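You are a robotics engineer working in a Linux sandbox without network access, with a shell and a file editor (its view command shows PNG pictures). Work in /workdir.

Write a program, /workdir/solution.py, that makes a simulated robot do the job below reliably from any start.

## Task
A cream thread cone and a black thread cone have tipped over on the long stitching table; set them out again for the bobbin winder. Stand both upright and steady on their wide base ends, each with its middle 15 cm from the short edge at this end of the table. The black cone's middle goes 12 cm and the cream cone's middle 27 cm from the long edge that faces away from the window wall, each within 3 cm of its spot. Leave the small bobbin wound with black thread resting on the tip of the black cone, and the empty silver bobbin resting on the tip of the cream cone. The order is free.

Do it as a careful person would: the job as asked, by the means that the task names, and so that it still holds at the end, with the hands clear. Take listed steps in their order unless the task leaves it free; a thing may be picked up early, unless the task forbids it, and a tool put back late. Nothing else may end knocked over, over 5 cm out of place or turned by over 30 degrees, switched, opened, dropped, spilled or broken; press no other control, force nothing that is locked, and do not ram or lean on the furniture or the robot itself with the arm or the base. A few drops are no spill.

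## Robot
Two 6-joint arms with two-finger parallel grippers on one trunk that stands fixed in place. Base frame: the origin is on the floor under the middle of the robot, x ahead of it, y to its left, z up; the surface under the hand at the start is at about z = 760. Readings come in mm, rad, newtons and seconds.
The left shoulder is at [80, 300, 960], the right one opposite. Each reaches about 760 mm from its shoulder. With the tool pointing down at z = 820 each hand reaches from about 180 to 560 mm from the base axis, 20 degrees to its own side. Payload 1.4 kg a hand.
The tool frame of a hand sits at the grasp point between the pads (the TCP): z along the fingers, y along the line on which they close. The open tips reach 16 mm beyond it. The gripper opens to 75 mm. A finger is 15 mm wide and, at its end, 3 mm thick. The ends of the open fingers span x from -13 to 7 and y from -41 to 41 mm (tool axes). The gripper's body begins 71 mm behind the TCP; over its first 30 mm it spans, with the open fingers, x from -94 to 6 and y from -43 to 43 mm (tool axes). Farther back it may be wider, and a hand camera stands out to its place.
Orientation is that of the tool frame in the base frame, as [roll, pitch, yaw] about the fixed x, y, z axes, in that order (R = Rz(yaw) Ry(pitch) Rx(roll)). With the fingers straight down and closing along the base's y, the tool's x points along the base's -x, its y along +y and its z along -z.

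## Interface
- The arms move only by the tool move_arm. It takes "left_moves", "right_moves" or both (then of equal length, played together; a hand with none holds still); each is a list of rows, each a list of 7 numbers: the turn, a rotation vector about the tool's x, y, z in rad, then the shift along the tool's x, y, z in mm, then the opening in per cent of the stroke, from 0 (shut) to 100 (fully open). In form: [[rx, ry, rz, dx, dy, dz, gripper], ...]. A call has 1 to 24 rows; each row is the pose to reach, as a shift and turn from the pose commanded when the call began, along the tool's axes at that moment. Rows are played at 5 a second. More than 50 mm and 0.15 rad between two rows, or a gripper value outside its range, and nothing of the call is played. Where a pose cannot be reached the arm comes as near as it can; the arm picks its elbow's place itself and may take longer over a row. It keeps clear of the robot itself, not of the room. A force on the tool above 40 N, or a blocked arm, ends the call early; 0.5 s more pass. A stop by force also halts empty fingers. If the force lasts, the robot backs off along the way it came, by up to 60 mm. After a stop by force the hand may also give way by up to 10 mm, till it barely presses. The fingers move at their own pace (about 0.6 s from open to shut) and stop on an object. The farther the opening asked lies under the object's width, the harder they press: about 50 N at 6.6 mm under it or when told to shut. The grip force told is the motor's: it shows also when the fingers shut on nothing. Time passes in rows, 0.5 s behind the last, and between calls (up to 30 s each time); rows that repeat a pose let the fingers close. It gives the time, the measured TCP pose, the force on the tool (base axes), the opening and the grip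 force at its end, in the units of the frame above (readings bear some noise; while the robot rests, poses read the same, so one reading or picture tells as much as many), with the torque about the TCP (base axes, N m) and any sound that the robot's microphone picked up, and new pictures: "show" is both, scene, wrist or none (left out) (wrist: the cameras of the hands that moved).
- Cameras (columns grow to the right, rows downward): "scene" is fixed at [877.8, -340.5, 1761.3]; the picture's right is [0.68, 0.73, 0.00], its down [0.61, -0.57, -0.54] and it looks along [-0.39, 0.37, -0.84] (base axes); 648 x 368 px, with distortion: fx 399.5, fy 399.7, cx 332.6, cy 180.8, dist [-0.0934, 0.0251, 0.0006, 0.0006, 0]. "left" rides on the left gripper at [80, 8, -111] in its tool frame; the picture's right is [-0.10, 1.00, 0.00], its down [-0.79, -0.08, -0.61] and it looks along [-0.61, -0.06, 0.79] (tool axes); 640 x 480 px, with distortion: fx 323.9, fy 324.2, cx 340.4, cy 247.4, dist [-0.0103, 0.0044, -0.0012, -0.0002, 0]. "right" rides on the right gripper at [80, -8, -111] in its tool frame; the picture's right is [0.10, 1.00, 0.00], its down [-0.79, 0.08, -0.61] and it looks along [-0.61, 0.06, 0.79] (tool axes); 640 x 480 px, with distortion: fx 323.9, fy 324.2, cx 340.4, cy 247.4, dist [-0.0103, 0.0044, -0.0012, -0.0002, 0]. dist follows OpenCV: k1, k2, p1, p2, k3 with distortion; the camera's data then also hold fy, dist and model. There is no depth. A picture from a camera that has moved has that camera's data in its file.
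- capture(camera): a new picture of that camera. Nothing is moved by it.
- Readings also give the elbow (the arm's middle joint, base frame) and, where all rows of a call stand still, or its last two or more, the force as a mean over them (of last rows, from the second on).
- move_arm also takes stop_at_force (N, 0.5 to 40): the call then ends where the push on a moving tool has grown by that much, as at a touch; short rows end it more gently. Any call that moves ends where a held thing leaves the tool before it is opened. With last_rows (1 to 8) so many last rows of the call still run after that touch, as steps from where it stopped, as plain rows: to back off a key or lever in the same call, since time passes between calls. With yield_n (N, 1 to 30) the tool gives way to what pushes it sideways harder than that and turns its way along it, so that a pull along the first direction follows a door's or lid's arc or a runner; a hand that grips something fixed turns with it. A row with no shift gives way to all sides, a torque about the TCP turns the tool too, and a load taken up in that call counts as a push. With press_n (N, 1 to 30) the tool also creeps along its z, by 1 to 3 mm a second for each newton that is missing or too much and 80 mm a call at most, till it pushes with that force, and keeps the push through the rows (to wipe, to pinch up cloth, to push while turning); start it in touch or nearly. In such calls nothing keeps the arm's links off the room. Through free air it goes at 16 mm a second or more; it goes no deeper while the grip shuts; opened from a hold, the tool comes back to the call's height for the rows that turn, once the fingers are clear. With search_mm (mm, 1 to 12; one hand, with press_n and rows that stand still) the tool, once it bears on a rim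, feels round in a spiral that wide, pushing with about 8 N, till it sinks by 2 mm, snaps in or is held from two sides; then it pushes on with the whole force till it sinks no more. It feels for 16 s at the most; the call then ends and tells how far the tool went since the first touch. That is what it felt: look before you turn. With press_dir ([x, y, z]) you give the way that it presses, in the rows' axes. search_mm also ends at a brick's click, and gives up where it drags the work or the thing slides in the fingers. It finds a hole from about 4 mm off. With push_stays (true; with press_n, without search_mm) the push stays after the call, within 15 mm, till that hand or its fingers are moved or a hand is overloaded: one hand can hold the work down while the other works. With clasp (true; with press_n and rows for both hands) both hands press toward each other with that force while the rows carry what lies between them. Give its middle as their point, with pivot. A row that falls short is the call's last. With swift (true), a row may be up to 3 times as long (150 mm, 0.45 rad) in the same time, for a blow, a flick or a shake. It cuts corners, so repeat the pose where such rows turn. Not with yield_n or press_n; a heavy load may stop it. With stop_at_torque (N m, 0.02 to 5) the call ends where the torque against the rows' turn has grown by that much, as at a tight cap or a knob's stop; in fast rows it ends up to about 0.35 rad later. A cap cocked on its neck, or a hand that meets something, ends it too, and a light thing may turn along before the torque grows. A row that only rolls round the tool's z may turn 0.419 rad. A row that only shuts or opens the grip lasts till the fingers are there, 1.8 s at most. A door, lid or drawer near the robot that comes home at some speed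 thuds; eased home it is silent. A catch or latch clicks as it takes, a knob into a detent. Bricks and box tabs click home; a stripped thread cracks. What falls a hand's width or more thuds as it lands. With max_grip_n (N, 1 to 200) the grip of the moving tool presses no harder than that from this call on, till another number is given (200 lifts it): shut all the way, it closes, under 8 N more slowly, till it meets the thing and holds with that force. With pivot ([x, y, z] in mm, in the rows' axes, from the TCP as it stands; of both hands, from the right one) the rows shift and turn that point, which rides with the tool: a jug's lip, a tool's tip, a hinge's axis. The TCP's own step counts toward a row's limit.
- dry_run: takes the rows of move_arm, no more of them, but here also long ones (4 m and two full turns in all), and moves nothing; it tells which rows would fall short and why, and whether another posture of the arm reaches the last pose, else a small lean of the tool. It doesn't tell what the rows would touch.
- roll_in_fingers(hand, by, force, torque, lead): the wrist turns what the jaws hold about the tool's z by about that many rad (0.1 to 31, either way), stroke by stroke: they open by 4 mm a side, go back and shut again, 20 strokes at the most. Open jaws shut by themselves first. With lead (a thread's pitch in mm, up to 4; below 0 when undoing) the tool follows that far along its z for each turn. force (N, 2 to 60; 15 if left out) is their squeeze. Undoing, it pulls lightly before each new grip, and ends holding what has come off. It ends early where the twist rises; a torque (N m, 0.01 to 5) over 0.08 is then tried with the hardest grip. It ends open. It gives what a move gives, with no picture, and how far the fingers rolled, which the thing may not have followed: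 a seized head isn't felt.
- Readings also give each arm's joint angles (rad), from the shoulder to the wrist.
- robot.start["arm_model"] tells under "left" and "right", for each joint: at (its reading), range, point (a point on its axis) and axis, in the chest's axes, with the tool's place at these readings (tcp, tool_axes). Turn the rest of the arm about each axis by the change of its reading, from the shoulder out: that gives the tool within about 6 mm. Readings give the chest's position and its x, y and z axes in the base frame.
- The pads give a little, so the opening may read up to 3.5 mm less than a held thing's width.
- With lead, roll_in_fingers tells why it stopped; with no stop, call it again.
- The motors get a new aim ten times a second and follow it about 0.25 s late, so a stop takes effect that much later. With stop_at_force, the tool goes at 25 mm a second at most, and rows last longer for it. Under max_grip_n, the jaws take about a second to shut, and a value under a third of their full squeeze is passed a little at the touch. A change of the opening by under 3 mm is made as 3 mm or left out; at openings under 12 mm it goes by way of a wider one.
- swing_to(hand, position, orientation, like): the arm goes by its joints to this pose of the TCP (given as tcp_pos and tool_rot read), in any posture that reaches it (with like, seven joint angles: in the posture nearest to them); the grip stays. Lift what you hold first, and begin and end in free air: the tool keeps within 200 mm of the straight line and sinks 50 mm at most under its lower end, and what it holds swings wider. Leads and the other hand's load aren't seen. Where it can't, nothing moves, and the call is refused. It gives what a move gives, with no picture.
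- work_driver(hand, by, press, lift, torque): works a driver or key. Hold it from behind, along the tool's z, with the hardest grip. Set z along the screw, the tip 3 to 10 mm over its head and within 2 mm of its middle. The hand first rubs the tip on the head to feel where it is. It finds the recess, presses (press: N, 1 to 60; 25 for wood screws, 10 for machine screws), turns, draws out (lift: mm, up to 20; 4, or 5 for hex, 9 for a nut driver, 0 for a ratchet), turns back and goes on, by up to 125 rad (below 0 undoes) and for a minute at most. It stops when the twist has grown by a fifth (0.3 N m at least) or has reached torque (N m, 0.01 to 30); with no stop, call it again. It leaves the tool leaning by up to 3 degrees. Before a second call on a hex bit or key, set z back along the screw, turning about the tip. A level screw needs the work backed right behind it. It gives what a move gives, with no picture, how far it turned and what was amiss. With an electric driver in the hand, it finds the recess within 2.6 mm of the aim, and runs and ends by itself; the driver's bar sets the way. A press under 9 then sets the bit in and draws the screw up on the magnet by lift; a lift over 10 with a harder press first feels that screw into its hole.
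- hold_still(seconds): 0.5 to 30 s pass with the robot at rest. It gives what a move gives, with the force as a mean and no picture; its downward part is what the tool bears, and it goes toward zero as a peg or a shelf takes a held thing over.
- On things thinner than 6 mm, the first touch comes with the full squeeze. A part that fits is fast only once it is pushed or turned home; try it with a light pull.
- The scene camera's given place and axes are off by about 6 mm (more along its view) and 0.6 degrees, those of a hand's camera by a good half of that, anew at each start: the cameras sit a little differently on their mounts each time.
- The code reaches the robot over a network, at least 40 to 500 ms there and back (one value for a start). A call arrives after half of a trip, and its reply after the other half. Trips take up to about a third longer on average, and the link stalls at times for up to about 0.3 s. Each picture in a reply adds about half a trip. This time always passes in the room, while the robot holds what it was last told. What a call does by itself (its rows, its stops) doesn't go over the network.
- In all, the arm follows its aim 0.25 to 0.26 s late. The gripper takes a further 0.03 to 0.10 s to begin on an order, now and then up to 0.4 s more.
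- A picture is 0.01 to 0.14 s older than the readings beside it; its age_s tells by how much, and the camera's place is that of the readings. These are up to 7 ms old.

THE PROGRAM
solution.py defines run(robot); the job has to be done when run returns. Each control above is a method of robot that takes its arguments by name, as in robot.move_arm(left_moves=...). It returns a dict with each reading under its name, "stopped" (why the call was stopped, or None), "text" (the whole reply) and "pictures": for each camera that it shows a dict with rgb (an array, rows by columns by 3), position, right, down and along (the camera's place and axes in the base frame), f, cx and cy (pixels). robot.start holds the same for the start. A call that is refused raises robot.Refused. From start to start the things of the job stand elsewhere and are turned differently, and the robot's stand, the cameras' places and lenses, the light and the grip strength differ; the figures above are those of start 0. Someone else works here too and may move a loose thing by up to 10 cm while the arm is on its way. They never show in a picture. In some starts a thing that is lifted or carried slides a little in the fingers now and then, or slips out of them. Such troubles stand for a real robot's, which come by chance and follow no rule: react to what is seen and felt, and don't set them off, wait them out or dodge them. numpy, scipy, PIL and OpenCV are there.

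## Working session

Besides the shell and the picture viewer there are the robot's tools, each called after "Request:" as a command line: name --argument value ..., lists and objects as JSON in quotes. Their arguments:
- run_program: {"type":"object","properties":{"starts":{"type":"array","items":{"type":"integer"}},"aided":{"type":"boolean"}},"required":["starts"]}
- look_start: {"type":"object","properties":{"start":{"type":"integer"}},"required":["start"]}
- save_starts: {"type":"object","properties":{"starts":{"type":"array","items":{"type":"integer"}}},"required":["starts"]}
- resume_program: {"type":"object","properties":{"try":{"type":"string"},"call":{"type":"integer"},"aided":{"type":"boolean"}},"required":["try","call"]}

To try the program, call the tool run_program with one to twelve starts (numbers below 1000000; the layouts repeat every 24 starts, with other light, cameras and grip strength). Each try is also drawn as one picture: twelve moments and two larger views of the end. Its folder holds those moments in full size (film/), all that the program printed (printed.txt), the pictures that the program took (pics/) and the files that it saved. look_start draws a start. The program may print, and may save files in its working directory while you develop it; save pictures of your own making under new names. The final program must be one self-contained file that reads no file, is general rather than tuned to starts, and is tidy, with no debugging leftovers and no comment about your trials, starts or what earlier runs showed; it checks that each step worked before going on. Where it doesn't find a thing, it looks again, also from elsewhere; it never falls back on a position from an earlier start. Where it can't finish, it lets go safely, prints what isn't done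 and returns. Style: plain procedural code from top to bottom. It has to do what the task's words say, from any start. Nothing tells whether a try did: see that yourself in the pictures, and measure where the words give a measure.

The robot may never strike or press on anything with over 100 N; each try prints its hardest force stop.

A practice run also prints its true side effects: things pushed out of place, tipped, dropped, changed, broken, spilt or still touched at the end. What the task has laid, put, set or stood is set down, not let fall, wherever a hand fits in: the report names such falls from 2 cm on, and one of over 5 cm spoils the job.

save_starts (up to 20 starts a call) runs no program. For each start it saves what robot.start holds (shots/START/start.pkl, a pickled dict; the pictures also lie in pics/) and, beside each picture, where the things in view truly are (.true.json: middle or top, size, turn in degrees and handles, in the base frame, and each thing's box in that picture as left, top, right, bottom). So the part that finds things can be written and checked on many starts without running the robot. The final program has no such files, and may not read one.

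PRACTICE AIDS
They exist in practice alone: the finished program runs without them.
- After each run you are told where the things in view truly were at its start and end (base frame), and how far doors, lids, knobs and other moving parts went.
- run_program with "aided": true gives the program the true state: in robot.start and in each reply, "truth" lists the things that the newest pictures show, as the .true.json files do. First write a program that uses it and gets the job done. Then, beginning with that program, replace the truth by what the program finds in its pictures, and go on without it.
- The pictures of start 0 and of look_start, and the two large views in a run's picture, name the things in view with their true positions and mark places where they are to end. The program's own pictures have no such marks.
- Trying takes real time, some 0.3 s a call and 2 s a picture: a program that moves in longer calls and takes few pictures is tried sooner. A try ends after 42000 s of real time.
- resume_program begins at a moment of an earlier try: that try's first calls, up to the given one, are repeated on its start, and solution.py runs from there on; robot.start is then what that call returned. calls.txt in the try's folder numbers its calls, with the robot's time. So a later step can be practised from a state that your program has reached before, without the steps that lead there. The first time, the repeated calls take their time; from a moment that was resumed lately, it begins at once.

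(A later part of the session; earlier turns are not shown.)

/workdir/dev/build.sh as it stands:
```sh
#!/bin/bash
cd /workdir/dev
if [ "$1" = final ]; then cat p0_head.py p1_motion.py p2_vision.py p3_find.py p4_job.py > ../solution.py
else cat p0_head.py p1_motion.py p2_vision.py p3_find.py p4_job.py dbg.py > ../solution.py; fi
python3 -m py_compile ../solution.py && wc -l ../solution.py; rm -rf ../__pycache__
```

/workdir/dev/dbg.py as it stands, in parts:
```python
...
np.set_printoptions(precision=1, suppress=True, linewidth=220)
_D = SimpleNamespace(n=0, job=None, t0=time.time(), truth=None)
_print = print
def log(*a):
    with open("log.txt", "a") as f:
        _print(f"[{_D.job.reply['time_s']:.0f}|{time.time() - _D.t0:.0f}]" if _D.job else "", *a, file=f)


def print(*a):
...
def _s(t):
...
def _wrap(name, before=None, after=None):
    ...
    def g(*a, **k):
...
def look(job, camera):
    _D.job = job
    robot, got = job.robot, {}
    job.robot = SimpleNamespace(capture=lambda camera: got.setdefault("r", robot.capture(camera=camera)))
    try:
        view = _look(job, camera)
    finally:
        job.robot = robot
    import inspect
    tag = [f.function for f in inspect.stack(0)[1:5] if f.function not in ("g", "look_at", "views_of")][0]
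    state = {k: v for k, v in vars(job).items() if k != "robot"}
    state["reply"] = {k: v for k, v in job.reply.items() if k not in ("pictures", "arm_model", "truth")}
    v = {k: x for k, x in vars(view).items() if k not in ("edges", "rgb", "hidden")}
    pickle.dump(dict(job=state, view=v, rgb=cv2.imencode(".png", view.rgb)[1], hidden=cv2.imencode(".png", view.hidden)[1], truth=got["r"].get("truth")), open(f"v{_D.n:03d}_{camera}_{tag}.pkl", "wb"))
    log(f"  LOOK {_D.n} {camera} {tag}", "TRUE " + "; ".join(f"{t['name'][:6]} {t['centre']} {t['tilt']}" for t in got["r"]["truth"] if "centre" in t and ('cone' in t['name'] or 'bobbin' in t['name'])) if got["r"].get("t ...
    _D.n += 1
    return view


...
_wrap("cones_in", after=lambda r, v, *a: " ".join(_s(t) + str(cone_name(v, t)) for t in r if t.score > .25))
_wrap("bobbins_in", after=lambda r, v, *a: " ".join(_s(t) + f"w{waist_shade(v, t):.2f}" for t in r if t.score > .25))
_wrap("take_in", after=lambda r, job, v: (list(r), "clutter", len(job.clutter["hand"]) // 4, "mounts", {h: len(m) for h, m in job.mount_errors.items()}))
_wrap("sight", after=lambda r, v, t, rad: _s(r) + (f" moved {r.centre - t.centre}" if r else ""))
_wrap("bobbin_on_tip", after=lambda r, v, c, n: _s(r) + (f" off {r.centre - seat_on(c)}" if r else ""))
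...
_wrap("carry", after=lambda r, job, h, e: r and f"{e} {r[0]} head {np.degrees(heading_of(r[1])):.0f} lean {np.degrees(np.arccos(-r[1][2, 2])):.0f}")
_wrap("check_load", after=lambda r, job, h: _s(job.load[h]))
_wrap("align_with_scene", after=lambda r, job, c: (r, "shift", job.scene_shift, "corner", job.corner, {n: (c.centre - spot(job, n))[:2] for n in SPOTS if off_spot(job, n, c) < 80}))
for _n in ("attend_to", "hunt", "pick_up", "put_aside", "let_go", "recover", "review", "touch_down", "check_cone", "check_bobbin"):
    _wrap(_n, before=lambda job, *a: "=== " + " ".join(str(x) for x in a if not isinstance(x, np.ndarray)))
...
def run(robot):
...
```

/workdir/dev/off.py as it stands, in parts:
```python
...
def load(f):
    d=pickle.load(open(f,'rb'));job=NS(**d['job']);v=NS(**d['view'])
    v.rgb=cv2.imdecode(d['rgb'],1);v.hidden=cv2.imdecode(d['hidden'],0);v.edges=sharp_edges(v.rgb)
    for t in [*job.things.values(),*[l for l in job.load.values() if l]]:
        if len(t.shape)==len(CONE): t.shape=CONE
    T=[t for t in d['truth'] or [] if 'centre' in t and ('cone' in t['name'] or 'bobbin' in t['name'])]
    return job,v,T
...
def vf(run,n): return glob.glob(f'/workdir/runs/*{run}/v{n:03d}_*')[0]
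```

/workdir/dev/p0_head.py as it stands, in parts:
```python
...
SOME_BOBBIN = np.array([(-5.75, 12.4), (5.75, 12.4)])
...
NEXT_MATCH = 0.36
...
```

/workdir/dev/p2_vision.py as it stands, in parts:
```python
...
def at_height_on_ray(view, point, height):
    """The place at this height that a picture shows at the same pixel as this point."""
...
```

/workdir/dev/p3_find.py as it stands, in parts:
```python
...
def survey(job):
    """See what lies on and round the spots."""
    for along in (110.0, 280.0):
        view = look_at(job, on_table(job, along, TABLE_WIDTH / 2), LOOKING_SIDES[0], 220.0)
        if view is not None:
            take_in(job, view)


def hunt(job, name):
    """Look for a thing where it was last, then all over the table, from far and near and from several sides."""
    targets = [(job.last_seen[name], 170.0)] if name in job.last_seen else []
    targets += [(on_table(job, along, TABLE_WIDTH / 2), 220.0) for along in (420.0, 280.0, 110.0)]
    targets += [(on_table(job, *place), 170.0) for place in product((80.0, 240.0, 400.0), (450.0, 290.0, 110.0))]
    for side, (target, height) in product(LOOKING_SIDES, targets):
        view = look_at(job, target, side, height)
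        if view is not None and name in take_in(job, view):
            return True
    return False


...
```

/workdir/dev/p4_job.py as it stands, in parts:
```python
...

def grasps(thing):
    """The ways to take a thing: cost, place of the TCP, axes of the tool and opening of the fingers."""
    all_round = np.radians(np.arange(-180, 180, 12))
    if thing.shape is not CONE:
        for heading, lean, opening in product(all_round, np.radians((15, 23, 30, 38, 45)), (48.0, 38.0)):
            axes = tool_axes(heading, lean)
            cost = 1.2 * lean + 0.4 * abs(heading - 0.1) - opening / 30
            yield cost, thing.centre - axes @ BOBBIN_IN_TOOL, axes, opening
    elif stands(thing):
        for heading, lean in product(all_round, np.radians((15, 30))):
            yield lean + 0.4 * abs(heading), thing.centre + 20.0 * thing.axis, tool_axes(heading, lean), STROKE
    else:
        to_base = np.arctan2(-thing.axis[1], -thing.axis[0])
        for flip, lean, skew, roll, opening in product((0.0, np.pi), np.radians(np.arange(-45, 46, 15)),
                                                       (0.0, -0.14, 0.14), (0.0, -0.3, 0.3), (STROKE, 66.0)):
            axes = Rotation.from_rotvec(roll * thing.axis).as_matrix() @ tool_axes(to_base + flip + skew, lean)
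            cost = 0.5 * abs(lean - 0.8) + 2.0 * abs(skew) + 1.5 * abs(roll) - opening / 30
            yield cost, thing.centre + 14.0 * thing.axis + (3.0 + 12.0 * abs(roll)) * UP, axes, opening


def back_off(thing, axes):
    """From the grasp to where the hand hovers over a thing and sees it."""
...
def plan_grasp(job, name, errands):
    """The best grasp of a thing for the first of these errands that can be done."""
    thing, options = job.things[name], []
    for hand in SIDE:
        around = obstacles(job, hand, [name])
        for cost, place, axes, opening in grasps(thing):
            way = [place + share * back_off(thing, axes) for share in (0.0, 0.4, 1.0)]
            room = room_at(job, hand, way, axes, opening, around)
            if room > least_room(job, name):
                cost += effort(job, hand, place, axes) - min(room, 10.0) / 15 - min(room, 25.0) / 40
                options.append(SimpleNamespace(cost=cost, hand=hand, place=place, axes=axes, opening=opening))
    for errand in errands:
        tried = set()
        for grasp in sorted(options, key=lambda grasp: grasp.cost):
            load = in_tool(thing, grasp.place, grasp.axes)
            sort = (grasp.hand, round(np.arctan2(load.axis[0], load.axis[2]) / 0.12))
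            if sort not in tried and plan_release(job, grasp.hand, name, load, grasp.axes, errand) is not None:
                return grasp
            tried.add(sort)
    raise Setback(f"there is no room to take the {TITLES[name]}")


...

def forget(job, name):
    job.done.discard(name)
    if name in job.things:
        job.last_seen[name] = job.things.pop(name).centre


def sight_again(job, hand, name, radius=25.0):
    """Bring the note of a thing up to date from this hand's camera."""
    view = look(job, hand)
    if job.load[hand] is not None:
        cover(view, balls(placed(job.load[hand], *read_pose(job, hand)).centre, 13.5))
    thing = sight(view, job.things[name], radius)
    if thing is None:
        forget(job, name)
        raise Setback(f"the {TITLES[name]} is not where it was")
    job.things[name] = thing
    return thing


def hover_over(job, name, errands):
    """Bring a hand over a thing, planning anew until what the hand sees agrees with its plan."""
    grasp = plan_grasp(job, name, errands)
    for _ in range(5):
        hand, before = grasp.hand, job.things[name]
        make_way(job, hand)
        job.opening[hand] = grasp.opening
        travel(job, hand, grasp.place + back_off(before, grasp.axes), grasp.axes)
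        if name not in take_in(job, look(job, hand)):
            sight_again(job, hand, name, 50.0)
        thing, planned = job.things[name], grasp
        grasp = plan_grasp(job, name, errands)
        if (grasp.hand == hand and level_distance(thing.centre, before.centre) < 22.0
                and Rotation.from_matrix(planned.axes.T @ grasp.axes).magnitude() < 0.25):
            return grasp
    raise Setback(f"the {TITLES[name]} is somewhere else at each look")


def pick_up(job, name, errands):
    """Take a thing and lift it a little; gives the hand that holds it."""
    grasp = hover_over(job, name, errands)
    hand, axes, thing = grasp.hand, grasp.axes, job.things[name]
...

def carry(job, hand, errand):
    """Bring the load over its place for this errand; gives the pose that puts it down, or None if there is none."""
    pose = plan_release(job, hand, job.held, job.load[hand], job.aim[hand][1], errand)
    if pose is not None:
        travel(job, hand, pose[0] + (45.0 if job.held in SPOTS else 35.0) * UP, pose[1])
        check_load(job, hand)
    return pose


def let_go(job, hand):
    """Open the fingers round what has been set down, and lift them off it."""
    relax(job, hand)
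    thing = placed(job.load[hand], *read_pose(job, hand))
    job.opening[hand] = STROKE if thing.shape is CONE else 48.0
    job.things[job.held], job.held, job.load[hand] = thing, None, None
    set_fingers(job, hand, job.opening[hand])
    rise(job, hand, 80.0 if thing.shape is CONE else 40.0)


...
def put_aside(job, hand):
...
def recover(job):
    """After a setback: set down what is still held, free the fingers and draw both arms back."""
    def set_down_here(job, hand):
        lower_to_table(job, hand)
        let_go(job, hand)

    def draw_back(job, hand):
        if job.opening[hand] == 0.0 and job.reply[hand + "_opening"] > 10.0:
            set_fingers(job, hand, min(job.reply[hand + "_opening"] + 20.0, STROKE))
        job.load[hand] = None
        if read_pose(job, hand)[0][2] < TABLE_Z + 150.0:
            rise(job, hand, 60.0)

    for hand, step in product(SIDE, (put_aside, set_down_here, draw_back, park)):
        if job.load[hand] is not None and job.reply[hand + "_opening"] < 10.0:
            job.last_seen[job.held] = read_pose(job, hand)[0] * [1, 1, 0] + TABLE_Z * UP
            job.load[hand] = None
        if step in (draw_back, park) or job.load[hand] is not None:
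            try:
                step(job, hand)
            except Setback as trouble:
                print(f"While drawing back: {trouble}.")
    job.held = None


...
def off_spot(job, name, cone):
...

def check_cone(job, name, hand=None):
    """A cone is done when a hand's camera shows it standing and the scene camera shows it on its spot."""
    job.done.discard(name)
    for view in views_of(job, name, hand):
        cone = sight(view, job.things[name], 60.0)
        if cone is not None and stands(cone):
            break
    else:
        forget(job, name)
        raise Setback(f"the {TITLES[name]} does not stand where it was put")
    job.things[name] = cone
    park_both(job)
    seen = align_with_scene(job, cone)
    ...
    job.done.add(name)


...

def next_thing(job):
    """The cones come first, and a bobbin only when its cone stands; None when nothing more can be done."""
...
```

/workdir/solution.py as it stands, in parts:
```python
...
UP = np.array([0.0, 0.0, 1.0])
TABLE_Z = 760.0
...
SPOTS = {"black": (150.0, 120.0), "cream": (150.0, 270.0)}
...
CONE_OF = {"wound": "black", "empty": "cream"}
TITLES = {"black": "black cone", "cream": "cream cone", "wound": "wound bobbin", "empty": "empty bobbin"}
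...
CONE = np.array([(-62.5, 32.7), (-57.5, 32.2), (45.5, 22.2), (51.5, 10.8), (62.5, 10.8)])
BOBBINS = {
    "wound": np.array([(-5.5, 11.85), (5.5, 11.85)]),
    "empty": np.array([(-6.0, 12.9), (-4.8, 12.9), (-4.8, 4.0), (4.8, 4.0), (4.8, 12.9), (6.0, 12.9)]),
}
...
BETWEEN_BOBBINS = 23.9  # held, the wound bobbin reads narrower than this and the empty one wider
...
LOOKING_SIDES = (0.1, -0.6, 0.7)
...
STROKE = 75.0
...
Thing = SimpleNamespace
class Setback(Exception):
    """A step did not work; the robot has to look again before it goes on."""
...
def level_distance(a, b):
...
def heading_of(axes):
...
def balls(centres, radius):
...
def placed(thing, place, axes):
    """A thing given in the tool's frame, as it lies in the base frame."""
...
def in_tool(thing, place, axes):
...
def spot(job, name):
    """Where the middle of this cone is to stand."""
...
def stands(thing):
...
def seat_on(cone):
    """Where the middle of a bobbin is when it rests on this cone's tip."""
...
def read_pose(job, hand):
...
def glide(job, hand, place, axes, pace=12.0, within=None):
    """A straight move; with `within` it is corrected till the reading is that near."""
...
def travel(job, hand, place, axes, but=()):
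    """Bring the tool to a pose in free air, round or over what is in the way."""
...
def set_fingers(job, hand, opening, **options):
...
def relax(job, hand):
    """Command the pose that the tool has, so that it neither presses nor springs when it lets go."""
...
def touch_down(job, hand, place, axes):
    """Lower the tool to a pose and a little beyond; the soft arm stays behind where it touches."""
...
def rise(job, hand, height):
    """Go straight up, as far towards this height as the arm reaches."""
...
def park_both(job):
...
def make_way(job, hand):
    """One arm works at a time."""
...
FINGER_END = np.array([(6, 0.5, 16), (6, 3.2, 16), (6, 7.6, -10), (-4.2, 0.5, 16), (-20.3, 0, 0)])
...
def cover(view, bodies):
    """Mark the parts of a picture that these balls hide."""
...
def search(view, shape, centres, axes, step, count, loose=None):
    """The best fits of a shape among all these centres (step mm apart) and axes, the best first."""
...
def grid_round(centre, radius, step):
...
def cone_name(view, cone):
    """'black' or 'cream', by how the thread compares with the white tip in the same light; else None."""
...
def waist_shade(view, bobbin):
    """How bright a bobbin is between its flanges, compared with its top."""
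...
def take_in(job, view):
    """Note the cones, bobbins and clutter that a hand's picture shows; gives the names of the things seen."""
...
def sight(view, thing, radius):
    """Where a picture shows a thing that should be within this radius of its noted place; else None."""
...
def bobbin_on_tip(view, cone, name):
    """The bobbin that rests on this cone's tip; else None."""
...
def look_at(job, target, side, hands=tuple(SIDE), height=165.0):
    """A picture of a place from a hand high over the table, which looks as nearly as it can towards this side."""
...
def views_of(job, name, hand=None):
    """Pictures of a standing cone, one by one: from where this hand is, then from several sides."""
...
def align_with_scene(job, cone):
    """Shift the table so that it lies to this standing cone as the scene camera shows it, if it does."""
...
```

```bash
cd /workdir/dev; export OMP_NUM_THREADS=1 OPENBLAS_NUM_THREADS=1
python3 - <<'E'
def sub(s,a,b):
    assert s.count(a)==1,(a,s.count(a))
    return s.replace(a,b)
s=open('p4_job.py').read()
s=sub(s,'''def grasps(thing):
    """The ways to take a thing: cost, place of the TCP, axes of the tool and opening of the fingers."""
''','''def favoured_side(job, name):
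    """Each new attempt comes from another side."""
    return LOOKING_SIDES[job.attempts[name] % len(LOOKING_SIDES)]


def grasps(thing, side):
    """The ways to take a thing: cost, place of the TCP, axes of the tool and opening of the fingers."""
''')
s=sub(s,"0.4 * abs(heading - 0.1) - opening / 30","0.4 * abs(heading - side) - opening / 30")
s=sub(s,"lean + 0.4 * abs(heading), thing.centre","lean + 0.4 * abs(heading - side), thing.centre")
s=sub(s,"in grasps(thing):","in grasps(thing, favoured_side(job, name)):")
s=sub(s,'''    raise Setback(f"there is no room to take the {TITLES[name]}")
''','''    for other in neighbours(job, name) - job.done:
        forget(job, other)
    raise Setback(f"there is no room to take the {TITLES[name]}")
''')
i=s.index('def forget');j=s.index('def carry')
s=s[:i]+'''def forget(job, name):
    job.done.discard(name)
    if name in job.things:
        job.last_seen[name] = job.things.pop(name).centre


def neighbours(job, name):
    """The names of this thing and of those near it."""
    return {other for other, thing in job.things.items() if level_distance(thing.centre, job.things[name].centre) < 150}


def sight_again(job, view, name, radius):
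    """Bring the note of a thing up to date from this picture."""
    thing = sight(view, job.things[name], radius)
    if thing is None:
        forget(job, name)
        raise Setback(f"the {TITLES[name]} is not where it was")
    job.things[name] = thing
    return thing


def hover_over(job, name, errands):
    """Bring a hand over a thing, first high and then low, planning anew till what it sees agrees with its plan."""
    grasp, hand = plan_grasp(job, name, errands), None
    for _ in range(6):
        before, planned, first_look = job.things[name], grasp, grasp.hand != hand
        hand = grasp.hand
        if first_look:
            view = look_at(job, before.centre, heading_of(grasp.axes), 140.0, [hand])
            if view is not None and name not in take_in(job, view):
                sight_again(job, view, name, 60.0)
        else:
            make_way(job, hand)
            job.opening[hand] = grasp.opening
            travel(job, hand, grasp.place + back_off(before, grasp.axes), grasp.axes)
            view = look(job, hand)
            for other in neighbours(job, name) - {name} - (job.done & CONE_OF.keys()):
                job.things[other] = sight(view, job.things[other], 25.0) or job.things[other]
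            sight_again(job, view, name, 35.0)
        grasp = plan_grasp(job, name, errands)
        if (not first_look and grasp.hand == hand and level_distance(job.things[name].centre, before.centre) < 22.0
                and Rotation.from_matrix(planned.axes.T @ grasp.axes).magnitude() < 0.25):
            return grasp
    raise Setback(f"the {TITLES[name]} is somewhere else at each look")


def reach_round(job, name, grasp):
    """Lower the open fingers round a thing, till their camera shows it between them; a bobbin's go onto the table."""
    hand, axes, thing = grasp.hand, grasp.axes, job.things[name]
    offset, is_cone = grasp.place - thing.centre, thing.shape is CONE
    job.opening[hand] = grasp.opening
    for _ in range(4):
        glide(job, hand, thing.centre + offset + 0.45 * back_off(thing, axes), axes, within=4.0)
        thing = sight_again(job, look(job, hand), name, 20.0)
        if is_cone:
            glide(job, hand, thing.centre + offset, axes, within=4.0)
        else:
            touch_down(job, hand, thing.centre + offset, axes)
        view, (place, reached) = look(job, hand), read_pose(job, hand)
        thing = sight_again(job, view, name, 20.0)
        if not is_cone:
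            table = place[2] + np.min(FINGER_END @ reached[2])
            thing.centre = at_height_on_ray(view, thing.centre, table + SOME_BOBBIN[-1, 0])
        if level_distance(thing.centre + offset, place) < (8.0 if is_cone else 4.5):
            return thing
    raise Setback(f"the fingers do not get round the {TITLES[name]}")


def name_by_feel(job, name, width):
    """Which bobbin is in the fingers; if it is the other one, their notes change places."""
    felt = "empty" if width > BETWEEN_BOBBINS else "wound"
    if felt == name or felt in job.done:
        return name
    for notes in (job.things, job.last_seen):
        notes.pop(name, None)
        if felt in notes:
            notes[name] = notes.pop(felt)
    return felt


def pick_up(job, name, errands):
    """Take a thing and lift it a little; gives the hand that holds it."""
    grasp = hover_over(job, name, errands)
    hand, thing, is_cone = grasp.hand, reach_round(job, name, grasp), name in SPOTS
    relax(job, hand)
    forget(job, name)
    set_fingers(job, hand, 0.0, max_grip_n=40.0 if is_cone else 20.0)
    width = job.reply[hand + "_opening"]
    if not (40.0 < width < 62.0 if is_cone else 20.0 < width < 28.0):
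        raise Setback(f"the fingers missed the {TITLES[name]}")
    job.held = name if is_cone else name_by_feel(job, name, width)
    load = in_tool(thing, *read_pose(job, hand))
    job.load[hand] = Thing(shape=BOBBINS.get(job.held, CONE), centre=load.centre * [1, 0, 1], axis=load.axis)
    rise(job, hand, 45.0 if is_cone else 28.0)
    check_load(job, hand)
    return hand


def check_load(job, hand):
    """Make sure that the load is still held, and see how it sits in the fingers now; gives the picture."""
    if job.reply[hand + "_opening"] < 10.0:
        raise Setback(f"the {TITLES[job.held]} has slipped out")
    view, (place, axes) = look(job, hand), read_pose(job, hand)
    load, loose = placed(job.load[hand], place, axes), np.array([6.0, 6.0, 6.0, 0.1, 0.1, 0.1])
    fits = [fit(view, load, loose)]
    if fits[0].score < 0.5:
        step = 4.0 if load.shape is CONE else 2.0
        swung = Rotation.from_rotvec(np.outer(np.arange(-0.5, 0.51, 0.1), axes[:, 1])).apply(load.axis)
        fits += search(view, load.shape, grid_round(load.centre, 5 * step, step, axes.T[::2]), swung, step, 2, loose)
    fits[0].score += 0.05
    seen = max(fits, key=lambda thing: thing.score)
    if seen.score > NEXT_MATCH:
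        job.load[hand] = in_tool(seen, place, axes)
    return view


'''+s[j:]
s=sub(s,'''    job.opening[hand] = STROKE if thing.shape is CONE else 48.0
    job.things[job.held], job.held, job.load[hand] = thing, None, None
    set_fingers(job, hand, job.opening[hand])
    rise(job, hand, 80.0 if thing.shape is CONE else 40.0)
''','''    is_cone = thing.shape is CONE
    job.things[job.held] = thing if is_cone else Thing(shape=SOME_BOBBIN, centre=thing.centre, axis=UP)
    job.held = job.load[hand] = None
    set_fingers(job, hand, STROKE if is_cone else 48.0)
    rise(job, hand, 80.0 if is_cone else 40.0)
''')
s=sub(s,"free the fingers and draw both arms back.","free the fingers and lift the hands.")
s=sub(s,"(put_aside, set_down_here, draw_back, park))","(put_aside, set_down_here, draw_back))")
s=sub(s,"if step in (draw_back, park) or","if step is draw_back or")
s=sub(s,"< TABLE_Z + 150.0:","< TABLE_Z + 135.0:")
i=s.index('def check_cone');j=s.index('def next_thing')
s=s[:i]+'''def check_cone(job, name, hand):
    """See from a hand that a cone stands, and that it is the right one."""
    for view in views_of(job, name, hand):
        cone = sight(view, job.things[name], 60.0)
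        if cone is not None and stands(cone) and cone_name(view, cone) in (name, None):
            job.things[name] = cone
            return
    forget(job, name)
    raise Setback(f"the {TITLES[name]} does not stand where it was put")


def check_spot(job, name, allowed):
    """A standing cone is done when the scene camera shows it on its spot; if that cannot, the hand's word counts."""
    park_both(job)
    job.done.discard(name)
    seen = align_with_scene(job, job.things[name])
    miss = off_spot(job, name, job.things[name])
    if miss > (allowed if seen else 2 * allowed):
        raise Setback(f"the {TITLES[name]} stands {miss:.0f} mm off its spot")
    job.done.add(name)


def check_bobbin(job, name, hand=None):
    """A bobbin is done when a hand's camera shows it well on its cone's tip."""
    stood = False
    for view in views_of(job, CONE_OF[name], hand):
        cone = sight(view, job.things[CONE_OF[name]], 60.0)
        stood = stood or cone is not None
        bobbin = cone and bobbin_on_tip(view, cone, name)
        if bobbin is not None:
            job.things.update({CONE_OF[name]: cone, name: bobbin})
            job.done.add(name)
            return
    for lost in [name] if stood else [name, CONE_OF[name]]:
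        forget(job, lost)
    raise Setback(f"the {TITLES[name]} does not rest on the tip")


def set_cone(job, name):
    """Stand a cone on its spot, once the bobbins that it would crowd are out of the way."""
    for _ in CONE_OF:
        crowding = [other for other in CONE_OF if other in job.things.keys() - job.done
                    and off_spot(job, name, job.things[other]) < 115.0]
        if crowding and job.attempts[name] < 4:
            put_aside(job, pick_up(job, crowding[0], ["aside"]))
    hand = pick_up(job, name, ["spot", "aside"] if job.attempts[name] else ["spot"])
    for tries_left in (2, 1, 0):
        pose = carry(job, hand, "spot")
        if pose is None:
            return put_aside(job, hand)
        touch_down(job, hand, spot(job, name) - pose[1] @ job.load[hand].centre, pose[1])
        cone = placed(job.load[hand], *read_pose(job, hand))
        align_with_scene(job, cone)
        if off_spot(job, name, cone) < 11.0 or not tries_left:
            break
        rise(job, hand, 40.0)
    let_go(job, hand)
    check_cone(job, name, hand)
    check_spot(job, name, 17.0)


def place_over_tip(job, hand, touching=False):
    """Where the tool has to be for the held bobbin to rest on the middle of its cone's tip, as its camera sees both."""
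    view, (place, axes) = check_load(job, hand), read_pose(job, hand)
    bobbin = placed(job.load[hand], place, axes)
    cover(view, balls(bobbin.centre, 13.5))
    seat = seat_on(sight_again(job, view, CONE_OF[job.held], 40.0))
    if touching:
        seat = at_height_on_ray(view, seat, bobbin.centre[2])
    return place + seat - bobbin.centre


def set_bobbin(job, name):
    """Rest a bobbin on its cone's tip; one that has to be taken awkwardly is first put where it is handier."""
    hand = pick_up(job, name, ["tip", "aside"])
    name = job.held
    pose = carry(job, hand, "tip")
    if pose is None:
        return put_aside(job, hand)
    place, axes = place_over_tip(job, hand), pose[1]
    for allowed in (3.0, 3.0, 4.0, 5.0, 6.0):
        glide(job, hand, place + 10.0 * UP, axes, within=2.0)
        touch_down(job, hand, place_over_tip(job, hand) if allowed == 3.0 else place, axes)
        place = place_over_tip(job, hand, touching=True)
        if level_distance(place, read_pose(job, hand)[0]) < allowed:
            let_go(job, hand)
            return check_bobbin(job, name, hand)
        rise(job, hand, 10.0)
    raise Setback(f"the {TITLES[name]} does not come onto the middle of the tip")


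def review(job):
    """See that all that was done still holds."""
    for name, cone in CONE_OF.items():
        if name in job.done and cone in job.done:
            check_bobbin(job, name)
    for name in SPOTS:
        if name in job.done:
            check_spot(job, name, 24.0)


'''+s[j:]
s=sub(s,'''    for allowed in (3.0, 3.0, 4.0, 5.0, 6.0):
        glide(job, hand, place + 10.0 * UP, axes, within=2.0)
        touch_down(job, hand, place_over_tip(job, hand) if allowed == 3.0 else place, axes)
''','''    glide(job, hand, place + 12.0 * UP, axes, within=2.5)
    place = place_over_tip(job, hand)
    for allowed in (3.0, 3.5, 4.0, 5.0, 6.0):
        glide(job, hand, place + 6.0 * UP, axes, within=2.0)
        touch_down(job, hand, place, axes)
''')
open('p4_job.py','w').write(s)

s=open('dbg.py').read()
s=sub(s,'''_wrap("bobbins_in", after=lambda r, v, *a: " ".join(_s(t) + f"w{waist_shade(v, t):.2f}" for t in r if t.score > .25))''','''_wrap("bobbins_in", after=lambda r, v, *a: " ".join(_s(t) for t in r))
_wrap("place_over_tip", after=lambda r, job, h, touching=False: (touching, r - read_pose(job, h)[0]))
_wrap("reach_round", after=lambda r, job, n, g: _s(in_tool(r, *read_pose(job, g.hand))))
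_wrap("name_by_feel", after=lambda r, job, n, w: (n, w, r))
_fit = fit


def fit(view, guess, loose):
    _D.fits.append(_fit(view, guess, loose))
    return _D.fits[-1]

''')
s=sub(s,"truth=None)","truth=None, fits=[])")
s=sub(s,'''_wrap("check_load", after=lambda r, job, h: _s(job.load[h]))''','''_wrap("check_load", after=lambda r, job, h: (_s(job.load[h]), [round(t.score, 2) for t in _D.fits]))''')
s=sub(s,'''(f" moved {r.centre - t.centre}" if r else ""))''','''(f" moved {r.centre - t.centre}" if r else f" {[round(t.score, 2) for t in _D.fits[-3:]]}"))''')
s=sub(s,"    _D.n += 1\n","    _D.n += 1\n    _D.fits = []\n")
s=sub(s,'"check_cone", "check_bobbin")','"check_cone", "check_bobbin", "check_spot")')
s=sub(s,'''        _print(f"[{_D.job.reply['time_s']:.0f}|{time.time() - _D.t0:.0f}]" if _D.job else "", *a, file=f)''','''        _print((f"[{_D.job.reply['time_s']:.0f}|{time.time() - _D.t0:.0f}] " if _D.job else "") + " ".join(map(str, a)).replace("np.float64", "").replace("array", ""), file=f)''')
open('dbg.py','w').write(s)
s=open('off.py').read()
s=sub(s,"        if len(t.shape)==len(CONE): t.shape=CONE\n","        if len(t.shape)==len(CONE): t.shape=CONE\n")
open('off.py','w').write(s)
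E
./build.sh; python3 -m pyflakes ../solution.py 2>/dev/null | head; sed -n '/^def next_thing/,$p' p4_job.py
cat > t31.py <<'E'
from off import *
import multiprocessing as mp
def one(run):
    s=int(run.split('start')[1]);res=[];job=None
    for n in (1,2,3):
        j,v,T=load(vf(run,n))
        if job is None: job=j
        if s==64 and n==1: job.corner=job.corner+[93,0,0]
        t=time.time();seen=list(take_in(job,v));t=time.time()-t
        TT=json.load(open(f'/workdir/shots/{s%24}/pics/000_scene.true.json'))['things']
        tr={'cream':[TT[0]],'black':[TT[1]],'wound':TT[2:4],'empty':TT[2:4]}
        res.append(f'v{n} '+' '.join(f"{k[:2]}:{min(level_distance(job.things[k].centre,np.array(x['centre'])) for x in tr[k]):.0f}/{100*job.things[k].score:.0f}" for k in seen)+f' ({t:.1f}s)')
    return f'{s} L{s%24} '+' | '.join(res)+' MISSING '+str([k for k in TITLES if k not in job.things])
if __name__=='__main__':
    with mp.Pool(2) as p:
        for r in p.map(one,[os.path.basename(d) for d in sorted(glob.glob('/workdir/runs/01[123]_*'))],1): print(r)
E
time python3 t31.py
```

```text
1519 ../solution.py
def next_thing(job):
    """The cones come first, and a bobbin only when its cone stands; None when nothing more can be done."""
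    waiting = [name for name in TITLES if name not in job.done and job.attempts[name] < MOST_ATTEMPTS
               and (name in SPOTS or CONE_OF[name] in job.done)]
    return min(waiting, key=lambda name: (name not in SPOTS, job.attempts[name], name not in job.things), default=None)


def attend_to(job, name):
    if name not in job.things and not hunt(job, name):
        job.attempts[name] = MOST_ATTEMPTS
        raise Setback(f"the {TITLES[name]} is nowhere to be seen")
    try:
        (set_cone if name in SPOTS else set_bobbin)(job, name)
    finally:
        job.attempts[name] += 1


def try_to(job, step, *arguments):
    try:
        step(job, *arguments)
    except (Setback, job.robot.Refused) as trouble:
        print(f"Setback: {trouble}.")
        recover(job)
        return False
    return True


def run(robot):
    job = SimpleNamespace(
        robot=robot, reply=robot.start, aim={}, rest={}, opening=dict.fromkeys(SIDE, STROKE), load=dict.fromkeys(SIDE),
        held=None, mount_errors={hand: [] for hand in SIDE}, scene_shift=np.zeros(3), corner=None, table_axes=None,
        rail=np.zeros((0, 4)), clutter={}, things={}, last_seen={}, done=set(), attempts=dict.fromkeys(TITLES, 0))
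    for hand in SIDE:
        job.aim[hand] = read_pose(job, hand)
        job.rest[hand] = np.array([250.0, job.aim[hand][0][1], 940.0])
    try_to(job, find_table)
    if job.corner is None:
        print("Not done: the table is not to be seen, so nothing was moved.")
        return
    try_to(job, survey)
    for _ in range(4):
        while (name := next_thing(job)) is not None:
            try_to(job, attend_to, name)
        if try_to(job, review):
            break
    try_to(job, park_both)
    for name, title in TITLES.items():
        if name not in job.done:
            print(f"Not done: the {title} is not in its place.")
48 L0 v1 cr:31/53 wo:9/72 em:22/64 (3.9s) | v2 cr:23/66 bl:29/66 (3.3s) | v3 cr:15/69 bl:26/66 (3.0s) MISSING []
49 L1 v1 cr:9/64 (4.0s) | v2 cr:7/69 bl:2/65 wo:2/74 em:4/48 (3.3s) | v3 cr:7/70 em:5/58 wo:3/51 (3.0s) MISSING []
50 L2 v1 cr:57/61 wo:37/75 (4.0s) | v2 cr:35/65 (3.0s) | v3 cr:36/59 bl:34/50 (3.3s) MISSING ['empty']
52 L4 v1 cr:50/54 wo:40/58 (3.5s) | v2 cr:9/66 wo:17/79 (3.0s) | v3 bl:17/67 cr:25/61 wo:13/72 (2.8s) MISSING ['empty']
53 L5 v1 cr:36/59 wo:56/62 em:11/62 (4.2s) | v2 cr:21/65 wo:30/76 (3.5s) | v3 bl:7/71 cr:3/66 wo:25/79 (3.4s) MISSING []
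54 L6 v1 cr:49/58 wo:18/76 em:24/67 (4.1s) | v2 cr:7/66 wo:9/67 (3.3s) | v3 cr:9/65 bl:12/57 wo:8/74 (3.1s) MISSING []
55 L7 v1 cr:16/50 wo:26/78 em:9/72 (4.4s) | v2 cr:12/56 (3.6s) | v3 cr:8/61 bl:5/59 (3.4s) MISSING []
56 L8 v1 bl:21/64 cr:17/62 wo:9/76 em:5/68 (4.3s) | v2 cr:14/66 (3.2s) | v3 bl:7/67 cr:12/64 (3.4s) MISSING []
57 L9 v1 wo:71/60 (4.0s) | v2 wo:42/68 em:41/71 (2.7s) | v3 cr:52/50 bl:33/46 wo:39/70 em:33/72 (2.9s) MISSING []
58 L10 v1 bl:38/75 cr:36/58 wo:3/75 em:39/64 (4.1s) | v2 cr:30/66 bl:26/64 wo:6/80 em:51/73 (3.1s) | v3 cr:24/69 bl:18/63 wo:9/75 (2.9s) MISSING []
59 L11 v1 bl:16/69 cr:13/65 wo:11/75 em:13/73 (3.9s) | v2 cr:8/67 wo:8/76 (3.5s) | v3 bl:2/75 cr:6/69 (3.5s) MISSING []
60 L12 v1 cr:18/60 wo:13/77 em:7/66 (4.0s) | v2 cr:12/64 bl:8/62 wo:11/86 (3.6s) | v3 bl:3/68 cr:7/57 (3.5s) MISSING []
61 L13 v1 bl:12/70 cr:16/53 wo:21/83 em:6/78 (3.8s) | v2 cr:8/62 em:5/77 (3.3s) | v3 bl:12/67 cr:5/64 (3.3s) MISSING []
62 L14 v1 cr:19/62 wo:26/75 (3.8s) | v2 cr:37/61 bl:35/61 wo:24/75 em:47/68 (3.0s) | v3 cr:14/68 bl:26/44 wo:17/83 (3.1s) MISSING []
63 L15 v1 bl:35/67 cr:9/62 wo:48/62 em:0/58 (4.2s) | v2 cr:43/54 wo:31/64 em:7/53 (2.8s) | v3 cr:10/74 bl:19/62 wo:30/63 (3.1s) MISSING []
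64 L16 v1 cr:62/56 wo:50/69 (3.5s) | v2 cr:42/53 wo:24/75 (2.6s) | v3 bl:21/66 cr:31/63 wo:15/74 (3.0s) MISSING ['empty']
65 L17 v1 cr:50/54 wo:16/70 em:47/69 (3.6s) | v2 cr:33/60 wo:12/71 (3.2s) | v3 cr:24/62 bl:27/47 (3.1s) MISSING []
66 L18 v1 cr:41/56 wo:9/66 (3.7s) | v2 cr:5/67 wo:9/71 (3.0s) | v3 bl:13/70 cr:7/62 wo:10/69 (3.2s) MISSING ['empty']
67 L19 v1 cr:22/58 wo:28/72 (4.0s) | v2 cr:13/64 wo:19/68 (3.4s) | v3 cr:10/62 bl:22/51 (2.9s) MISSING ['empty']
68 L20 v1 bl:30/69 cr:23/55 wo:15/65 em:9/57 (4.2s) | v2 cr:15/62 (3.6s) | v3 bl:7/66 cr:13/62 (3.6s) MISSING []
69 L21 v1 cr:4/59 wo:5/82 em:12/54 (4.2s) | v2 cr:9/63 (3.7s) | v3 bl:8/66 cr:12/62 (3.4s) MISSING []
70 L22 v1 cr:20/64 wo:7/81 em:18/72 (4.3s) | v2 cr:14/69 bl:6/61 (3.7s) | v3 cr:10/67 bl:5/62 (3.7s) MISSING []
71 L23 v1 cr:55/61 wo:42/75 em:24/70 (4.5s) | v2 cr:10/70 em:14/79 (3.5s) | v3 cr:26/68 bl:26/48 em:12/87 (3.9s) MISSING []
75 L3 v1 cr:22/58 wo:12/74 (4.2s) | v2 cr:19/68 bl:26/54 wo:14/73 (4.1s) | v3 cr:18/65 bl:14/49 (3.6s) MISSING ['empty']
real	2m12.558s
user	4m18.195s
sys	0m2.722s
```

```bash
cd /workdir/dev; python3 - <<'E'
s=open('p3_find.py').read()
s=s.replace('''    """See what lies on and round the spots."""
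    for along in (110.0, 280.0):
''','''    """Look over the table, from its end to where the arms' reach ends."""
    for along in WIDE_LOOKS:
''').replace("for along in (420.0, 280.0, 110.0)]","for along in WIDE_LOOKS[::-1]]")
open('p3_find.py','w').write(s)
s=open('p0_head.py').read()
s=s.replace("MOST_ATTEMPTS","WIDE_LOOKS = (110.0, 280.0, 420.0)  # distances from the short edge\nMOST_ATTEMPTS")
open('p0_head.py','w').write(s)
E
./build.sh
```

```text
1520 ../solution.py
```

Request:
run_program --starts '[96,97,98,99,100,101,105,106]' --aided true

```text
start 96: the program ran to its end; ended at 236 s after 122 calls; force stops 0; side effects: none; picture: runs/014_start96/film.png
truly, at the start (base frame, mm): thread cone middle [633.0, -50.0, 787.0], turned -90.0 degrees; thread cone middle [634.0, 65.0, 787.0], turned -90.0 degrees; empty bobbin middle [517.0, -350.0, 766.0], turned -13.0 degrees; bobbin middle [395.0, -58.0, 765.0], turned 120.0 degrees
truly, at the end (base frame, mm): thread cone middle [633.0, -50.0, 787.0], turned -90.0 degrees; thread cone middle [634.0, 65.0, 787.0], turned -90.0 degrees; empty bobbin middle [517.0, -350.0, 766.0], turned -13.0 degrees; bobbin middle [456.0, -228.0, 765.0], turned 100.0 degrees
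Setback: the black cone is not where it was.
Setback: the right arm does not reach.
Setback: the black cone is not where it was.
Setback: the right arm does not reach.
Setback: the black cone is not where it was.
Setback: the right arm does not reach.
Setback: the black cone is not where it was.
Setback: the right arm does not reach.
Setback: the black cone is not where it was.
Setback: the right arm does not reach.
Setback: the black cone is not where it was.
Setback: the right arm does not reach.
Setback: the black cone is not where it was.
Setback: the right arm does not reach.
Setback: the black cone is not where it was.
Setback: the right arm does not reach.
Not done: the black cone is not in its place.
Not done: the cream cone is not in its place.
Not done: the wound bobbin is not in its place.
Not done: the empty bobbin is not in its place.

start 97: the program ran to its end; ended at 304 s after 159 calls; force stops 0; side effects: none; picture: runs/014_start97/film.png
truly, at the start (base frame, mm): thread cone middle [633.0, 0.0, 787.0], turned -90.0 degrees; thread cone middle [634.0, 115.0, 787.0], turned -90.0 degrees; empty bobbin middle [658.0, -236.0, 766.0], turned -26.0 degrees; bobbin middle [583.0, 73.0, 765.0], turned 96.0 degrees
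truly, at the end (base frame, mm): thread cone middle [633.0, 0.0, 787.0], turned -90.0 degrees; thread cone middle [634.0, 115.0, 787.0], turned -90.0 degrees; empty bobbin middle [658.0, -236.0, 766.0], turned -26.0 degrees; bobbin middle [583.0, 73.0, 765.0], turned 96.0 degrees
Setback: the black cone is not where it was.
Setback: the cream cone is not where it was.
Setback: the black cone is not where it was.
Setback: the cream cone is not where it was.
Setback: the black cone is not where it was.
Setback: the cream cone is not where it was.
Setback: the black cone is not where it was.
Setback: the cream cone is not where it was.
Setback: the black cone is not where it was.
Setback: the cream cone is not where it was.
Setback: the black cone is not where it was.
Setback: the cream cone is not where it was.
Setback: the black cone is not where it was.
Setback: the cream cone is not where it was.
Setback: the black cone is not where it was.
Setback: the cream cone is not where it was.
Not done: the black cone is not in its place.
Not done: the cream cone is not in its place.
Not done: the wound bobbin is not in its place.
Not done: the empty bobbin is not in its place.

start 98: the program ran to its end; ended at 439 s after 225 calls; force stops 0; side effects: none; picture: runs/014_start98/film.png
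truly, at the start (base frame, mm): thread cone middle [633.0, -50.0, 787.0], turned -90.0 degrees; thread cone middle [634.0, 65.0, 787.0], turned -90.0 degrees; empty bobbin middle [290.0, -307.0, 766.0], turned -96.0 degrees; bobbin middle [330.0, -45.0, 765.0], turned -3.0 degrees; thread cone middle [657.0, -290.0, 822.0], turned 29.0 degrees; thread cone middle [737.0, -290.0, 822.0], turned 12.0 degrees
truly, at the end (base frame, mm): thread cone middle [633.0, -50.0, 787.0], turned -90.0 degrees; thread cone middle [634.0, 65.0, 787.0], turned -90.0 degrees; empty bobbin middle [290.0, -307.0, 766.0], turned -96.0 degrees; bobbin middle [330.0, -45.0, 765.0], turned -3.0 degrees; thread cone middle [657.0, -290.0, 822.0], turned 29.0 degrees
Setback: the fingers do not get round the wound bobbin.
Setback: the cream cone is not where it was.
Setback: the fingers do not get round the wound bobbin.
Setback: the cream cone is not where it was.
Setback: the fingers do not get round the wound bobbin.
Setback: the cream cone is not where it was.
Setback: the fingers do not get round the wound bobbin.
Setback: the cream cone is not where it was.
Setback: the black cone is not where it was.
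Setback: the cream cone is not where it was.
Setback: the black cone is not where it was.
Setback: the cream cone is not where it was.
Setback: the black cone is not where it was.
Setback: the cream cone is not where it was.
Setback: the black cone is not where it was.
Setback: the cream cone is not where it was.
Not done: the black cone is not in its place.
Not done: the cream cone is not in its place.
Not done: the wound bobbin is not in its place.
Not done: the empty bobbin is not in its place.

start 99: the program ran to its end; ended at 464 s after 200 calls; force stops 0; side effects: none; picture: runs/014_start99/film.png
truly, at the start (base frame, mm): thread cone middle [633.0, -50.0, 787.0], turned -90.0 degrees; thread cone middle [634.0, 65.0, 787.0], turned -90.0 degrees; empty bobbin middle [519.0, -267.0, 766.0], turned -122.0 degrees; bobbin middle [280.0, 125.0, 765.0], turned -97.0 degrees; thread cone middle [744.0, -290.0, 822.0], turned 29.0 degrees; thread cone middle [824.0, -290.0, 822.0], turned 12.0 degrees
truly, at the end (base frame, mm): thread cone middle [633.0, -50.0, 787.0], turned -90.0 degrees; thread cone middle [634.0, 65.0, 787.0], turned -90.0 degrees; empty bobbin middle [519.0, -267.0, 766.0], turned -122.0 degrees; bobbin middle [280.0, 125.0, 765.0], turned -97.0 degrees
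Setback: the black cone is not where it was.
Setback: the cream cone is not where it was.
Setback: the black cone is not where it was.
Setback: the cream cone is not where it was.
Setback: the black cone is not where it was.
Setback: the cream cone is not where it was.
Setback: the black cone is not where it was.
Setback: the cream cone is not where it was.
Setback: the black cone is not where it was.
Setback: the cream cone is not where it was.
Setback: the black cone is not where it was.
Setback: the cream cone is not where it was.
Setback: the black cone is not where it was.
Setback: the cream cone is not where it was.
Setback: the black cone is not where it was.
Setback: the cream cone is not where it was.
Not done: the black cone is not in its place.
Not done: the cream cone is not in its place.
Not done: the wound bobbin is not in its place.
Not done: the empty bobbin is not in its place.

start 100: the program ran to its end; ended at 436 s after 195 calls; force stops 0; side effects: none; picture: runs/014_start100/film.png
truly, at the start (base frame, mm): thread cone middle [633.0, -50.0, 787.0], turned -90.0 degrees; thread cone middle [634.0, 65.0, 787.0], turned -90.0 degrees; empty bobbin middle [629.0, -115.0, 766.0], turned -167.0 degrees; bobbin middle [607.0, 28.0, 765.0], turned -9.0 degrees
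truly, at the end (base frame, mm): thread cone middle [633.0, -50.0, 787.0], turned -90.0 degrees; thread cone middle [634.0, 65.0, 787.0], turned -90.0 degrees; empty bobbin middle [629.0, -115.0, 766.0], turned -167.0 degrees; bobbin middle [607.0, 28.0, 765.0], turned -9.0 degrees
Setback: the black cone is not where it was.
Setback: the cream cone is not where it was.
Setback: the black cone is not where it was.
Setback: the cream cone is not where it was.
Setback: the black cone is not where it was.
Setback: the cream cone is not where it was.
Setback: the black cone is not where it was.
Setback: the cream cone is not where it was.
Setback: the black cone is not where it was.
Setback: the cream cone is not where it was.
Setback: the black cone is not where it was.
Setback: the cream cone is not where it was.
Setback: the black cone is not where it was.
Setback: the cream cone is not where it was.
Setback: the black cone is not where it was.
Setback: the cream cone is not where it was.
Not done: the black cone is not in its place.
Not done: the cream cone is not in its place.
Not done: the wound bobbin is not in its place.
Not done: the empty bobbin is not in its place.

start 101: the program ran to its end; ended at 470 s after 226 calls; force stops 0; side effects: none; picture: runs/014_start101/film.png
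truly, at the start (base frame, mm): thread cone middle [633.0, -50.0, 787.0], turned -90.0 degrees; thread cone middle [629.0, 69.0, 787.0], turned -91.0 degrees; empty bobbin middle [672.0, -270.0, 766.0], turned -121.0 degrees; bobbin middle [398.0, -40.0, 765.0], turned -146.0 degrees
truly, at the end (base frame, mm): thread cone middle [633.0, -50.0, 787.0], turned -90.0 degrees; thread cone middle [629.0, 69.0, 787.0], turned -91.0 degrees; empty bobbin middle [672.0, -270.0, 766.0], turned -121.0 degrees; bobbin middle [451.0, -275.0, 765.0], turned -163.0 degrees
Setback: the black cone is not where it was.
Setback: the cream cone is not where it was.
Setback: the black cone is not where it was.
Setback: the cream cone is not where it was.
Setback: the black cone is not where it was.
Setback: the cream cone is not where it was.
Setback: the black cone is not where it was.
Setback: the cream cone is not where it was.
Setback: the black cone is not where it was.
Setback: the cream cone is not where it was.
Setback: the black cone is not where it was.
Setback: the cream cone is not where it was.
Setback: the black cone is not where it was.
Setback: the cream cone is not where it was.
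Setback: the black cone is not where it was.
Setback: the cream cone is not where it was.
Not done: the black cone is not in its place.
Not done: the cream cone is not in its place.
Not done: the wound bobbin is not in its place.
Not done: the empty bobbin is not in its place.

start 105: the program ran to its end; ended at 420 s after 204 calls; force stops 0; side effects: none; picture: runs/014_start105/film.png
truly, at the start (base frame, mm): thread cone middle [621.0, -9.0, 786.0], turned 124.0 degrees; thread cone middle [634.0, 67.0, 786.0], turned -90.0 degrees; empty bobbin middle [682.0, -76.0, 766.0], turned -52.0 degrees; bobbin middle [531.0, -12.0, 765.0], turned -51.0 degrees
truly, at the end (base frame, mm): thread cone middle [397.0, -129.0, 822.0], turned -51.0 degrees; thread cone middle [634.0, 67.0, 787.0], turned -90.0 degrees; empty bobbin middle [682.0, -76.0, 766.0], turned -52.0 degrees; bobbin middle [457.0, -297.0, 765.0], turned -67.0 degrees
Setback: the black cone is not where it was.
Setback: the black cone is not where it was.
Setback: the black cone is not where it was.
Setback: the black cone is not where it was.
Setback: the black cone is not where it was.
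Setback: the black cone is not where it was.
Setback: the black cone is not where it was.
Setback: the black cone is not where it was.
Setback: the empty bobbin is not where it was.
Setback: there is no room to take the empty bobbin.
Setback: the empty bobbin is not where it was.
Setback: the right arm does not reach.
Setback: the empty bobbin is not where it was.
Setback: the empty bobbin is not where it was.
Setback: there is no room to take the empty bobbin.
Not done: the black cone is not in its place.
Not done: the wound bobbin is not in its place.
Not done: the empty bobbin is not in its place.

start 106: the program ran to its end; ended at 418 s after 182 calls; force stops 0; side effects: none; picture: runs/014_start106/film.png
truly, at the start (base frame, mm): thread cone middle [683.0, 0.0, 787.0], turned -90.0 degrees; thread cone middle [684.0, 115.0, 787.0], turned -90.0 degrees; empty bobbin middle [623.0, -82.0, 766.0], turned -25.0 degrees; bobbin middle [514.0, 167.0, 765.0], turned 100.0 degrees
truly, at the end (base frame, mm): thread cone middle [683.0, 0.0, 787.0], turned -90.0 degrees; thread cone middle [684.0, 115.0, 787.0], turned -90.0 degrees; empty bobbin middle [623.0, -82.0, 766.0], turned -25.0 degrees; bobbin middle [514.0, 167.0, 765.0], turned 100.0 degrees
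Setback: the cream cone is not where it was.
Setback: the black cone is not where it was.
Setback: the cream cone is not where it was.
Setback: the black cone is not where it was.
Setback: the cream cone is not where it was.
Setback: the black cone is not where it was.
Setback: the black cone is not where it was.
Setback: the cream cone is not where it was.
Setback: the black cone is not where it was.
Setback: the cream cone is not where it was.
Setback: the black cone is not where it was.
Setback: the cream cone is not where it was.
Setback: the black cone is not where it was.
Setback: the cream cone is not where it was.
Setback: the black cone is not where it was.
Setback: the cream cone is not where it was.
Not done: the black cone is not in its place.
Not done: the cream cone is not in its place.
Not done: the wound bobbin is not in its place.
Not done: the empty bobbin is not in its place.
```

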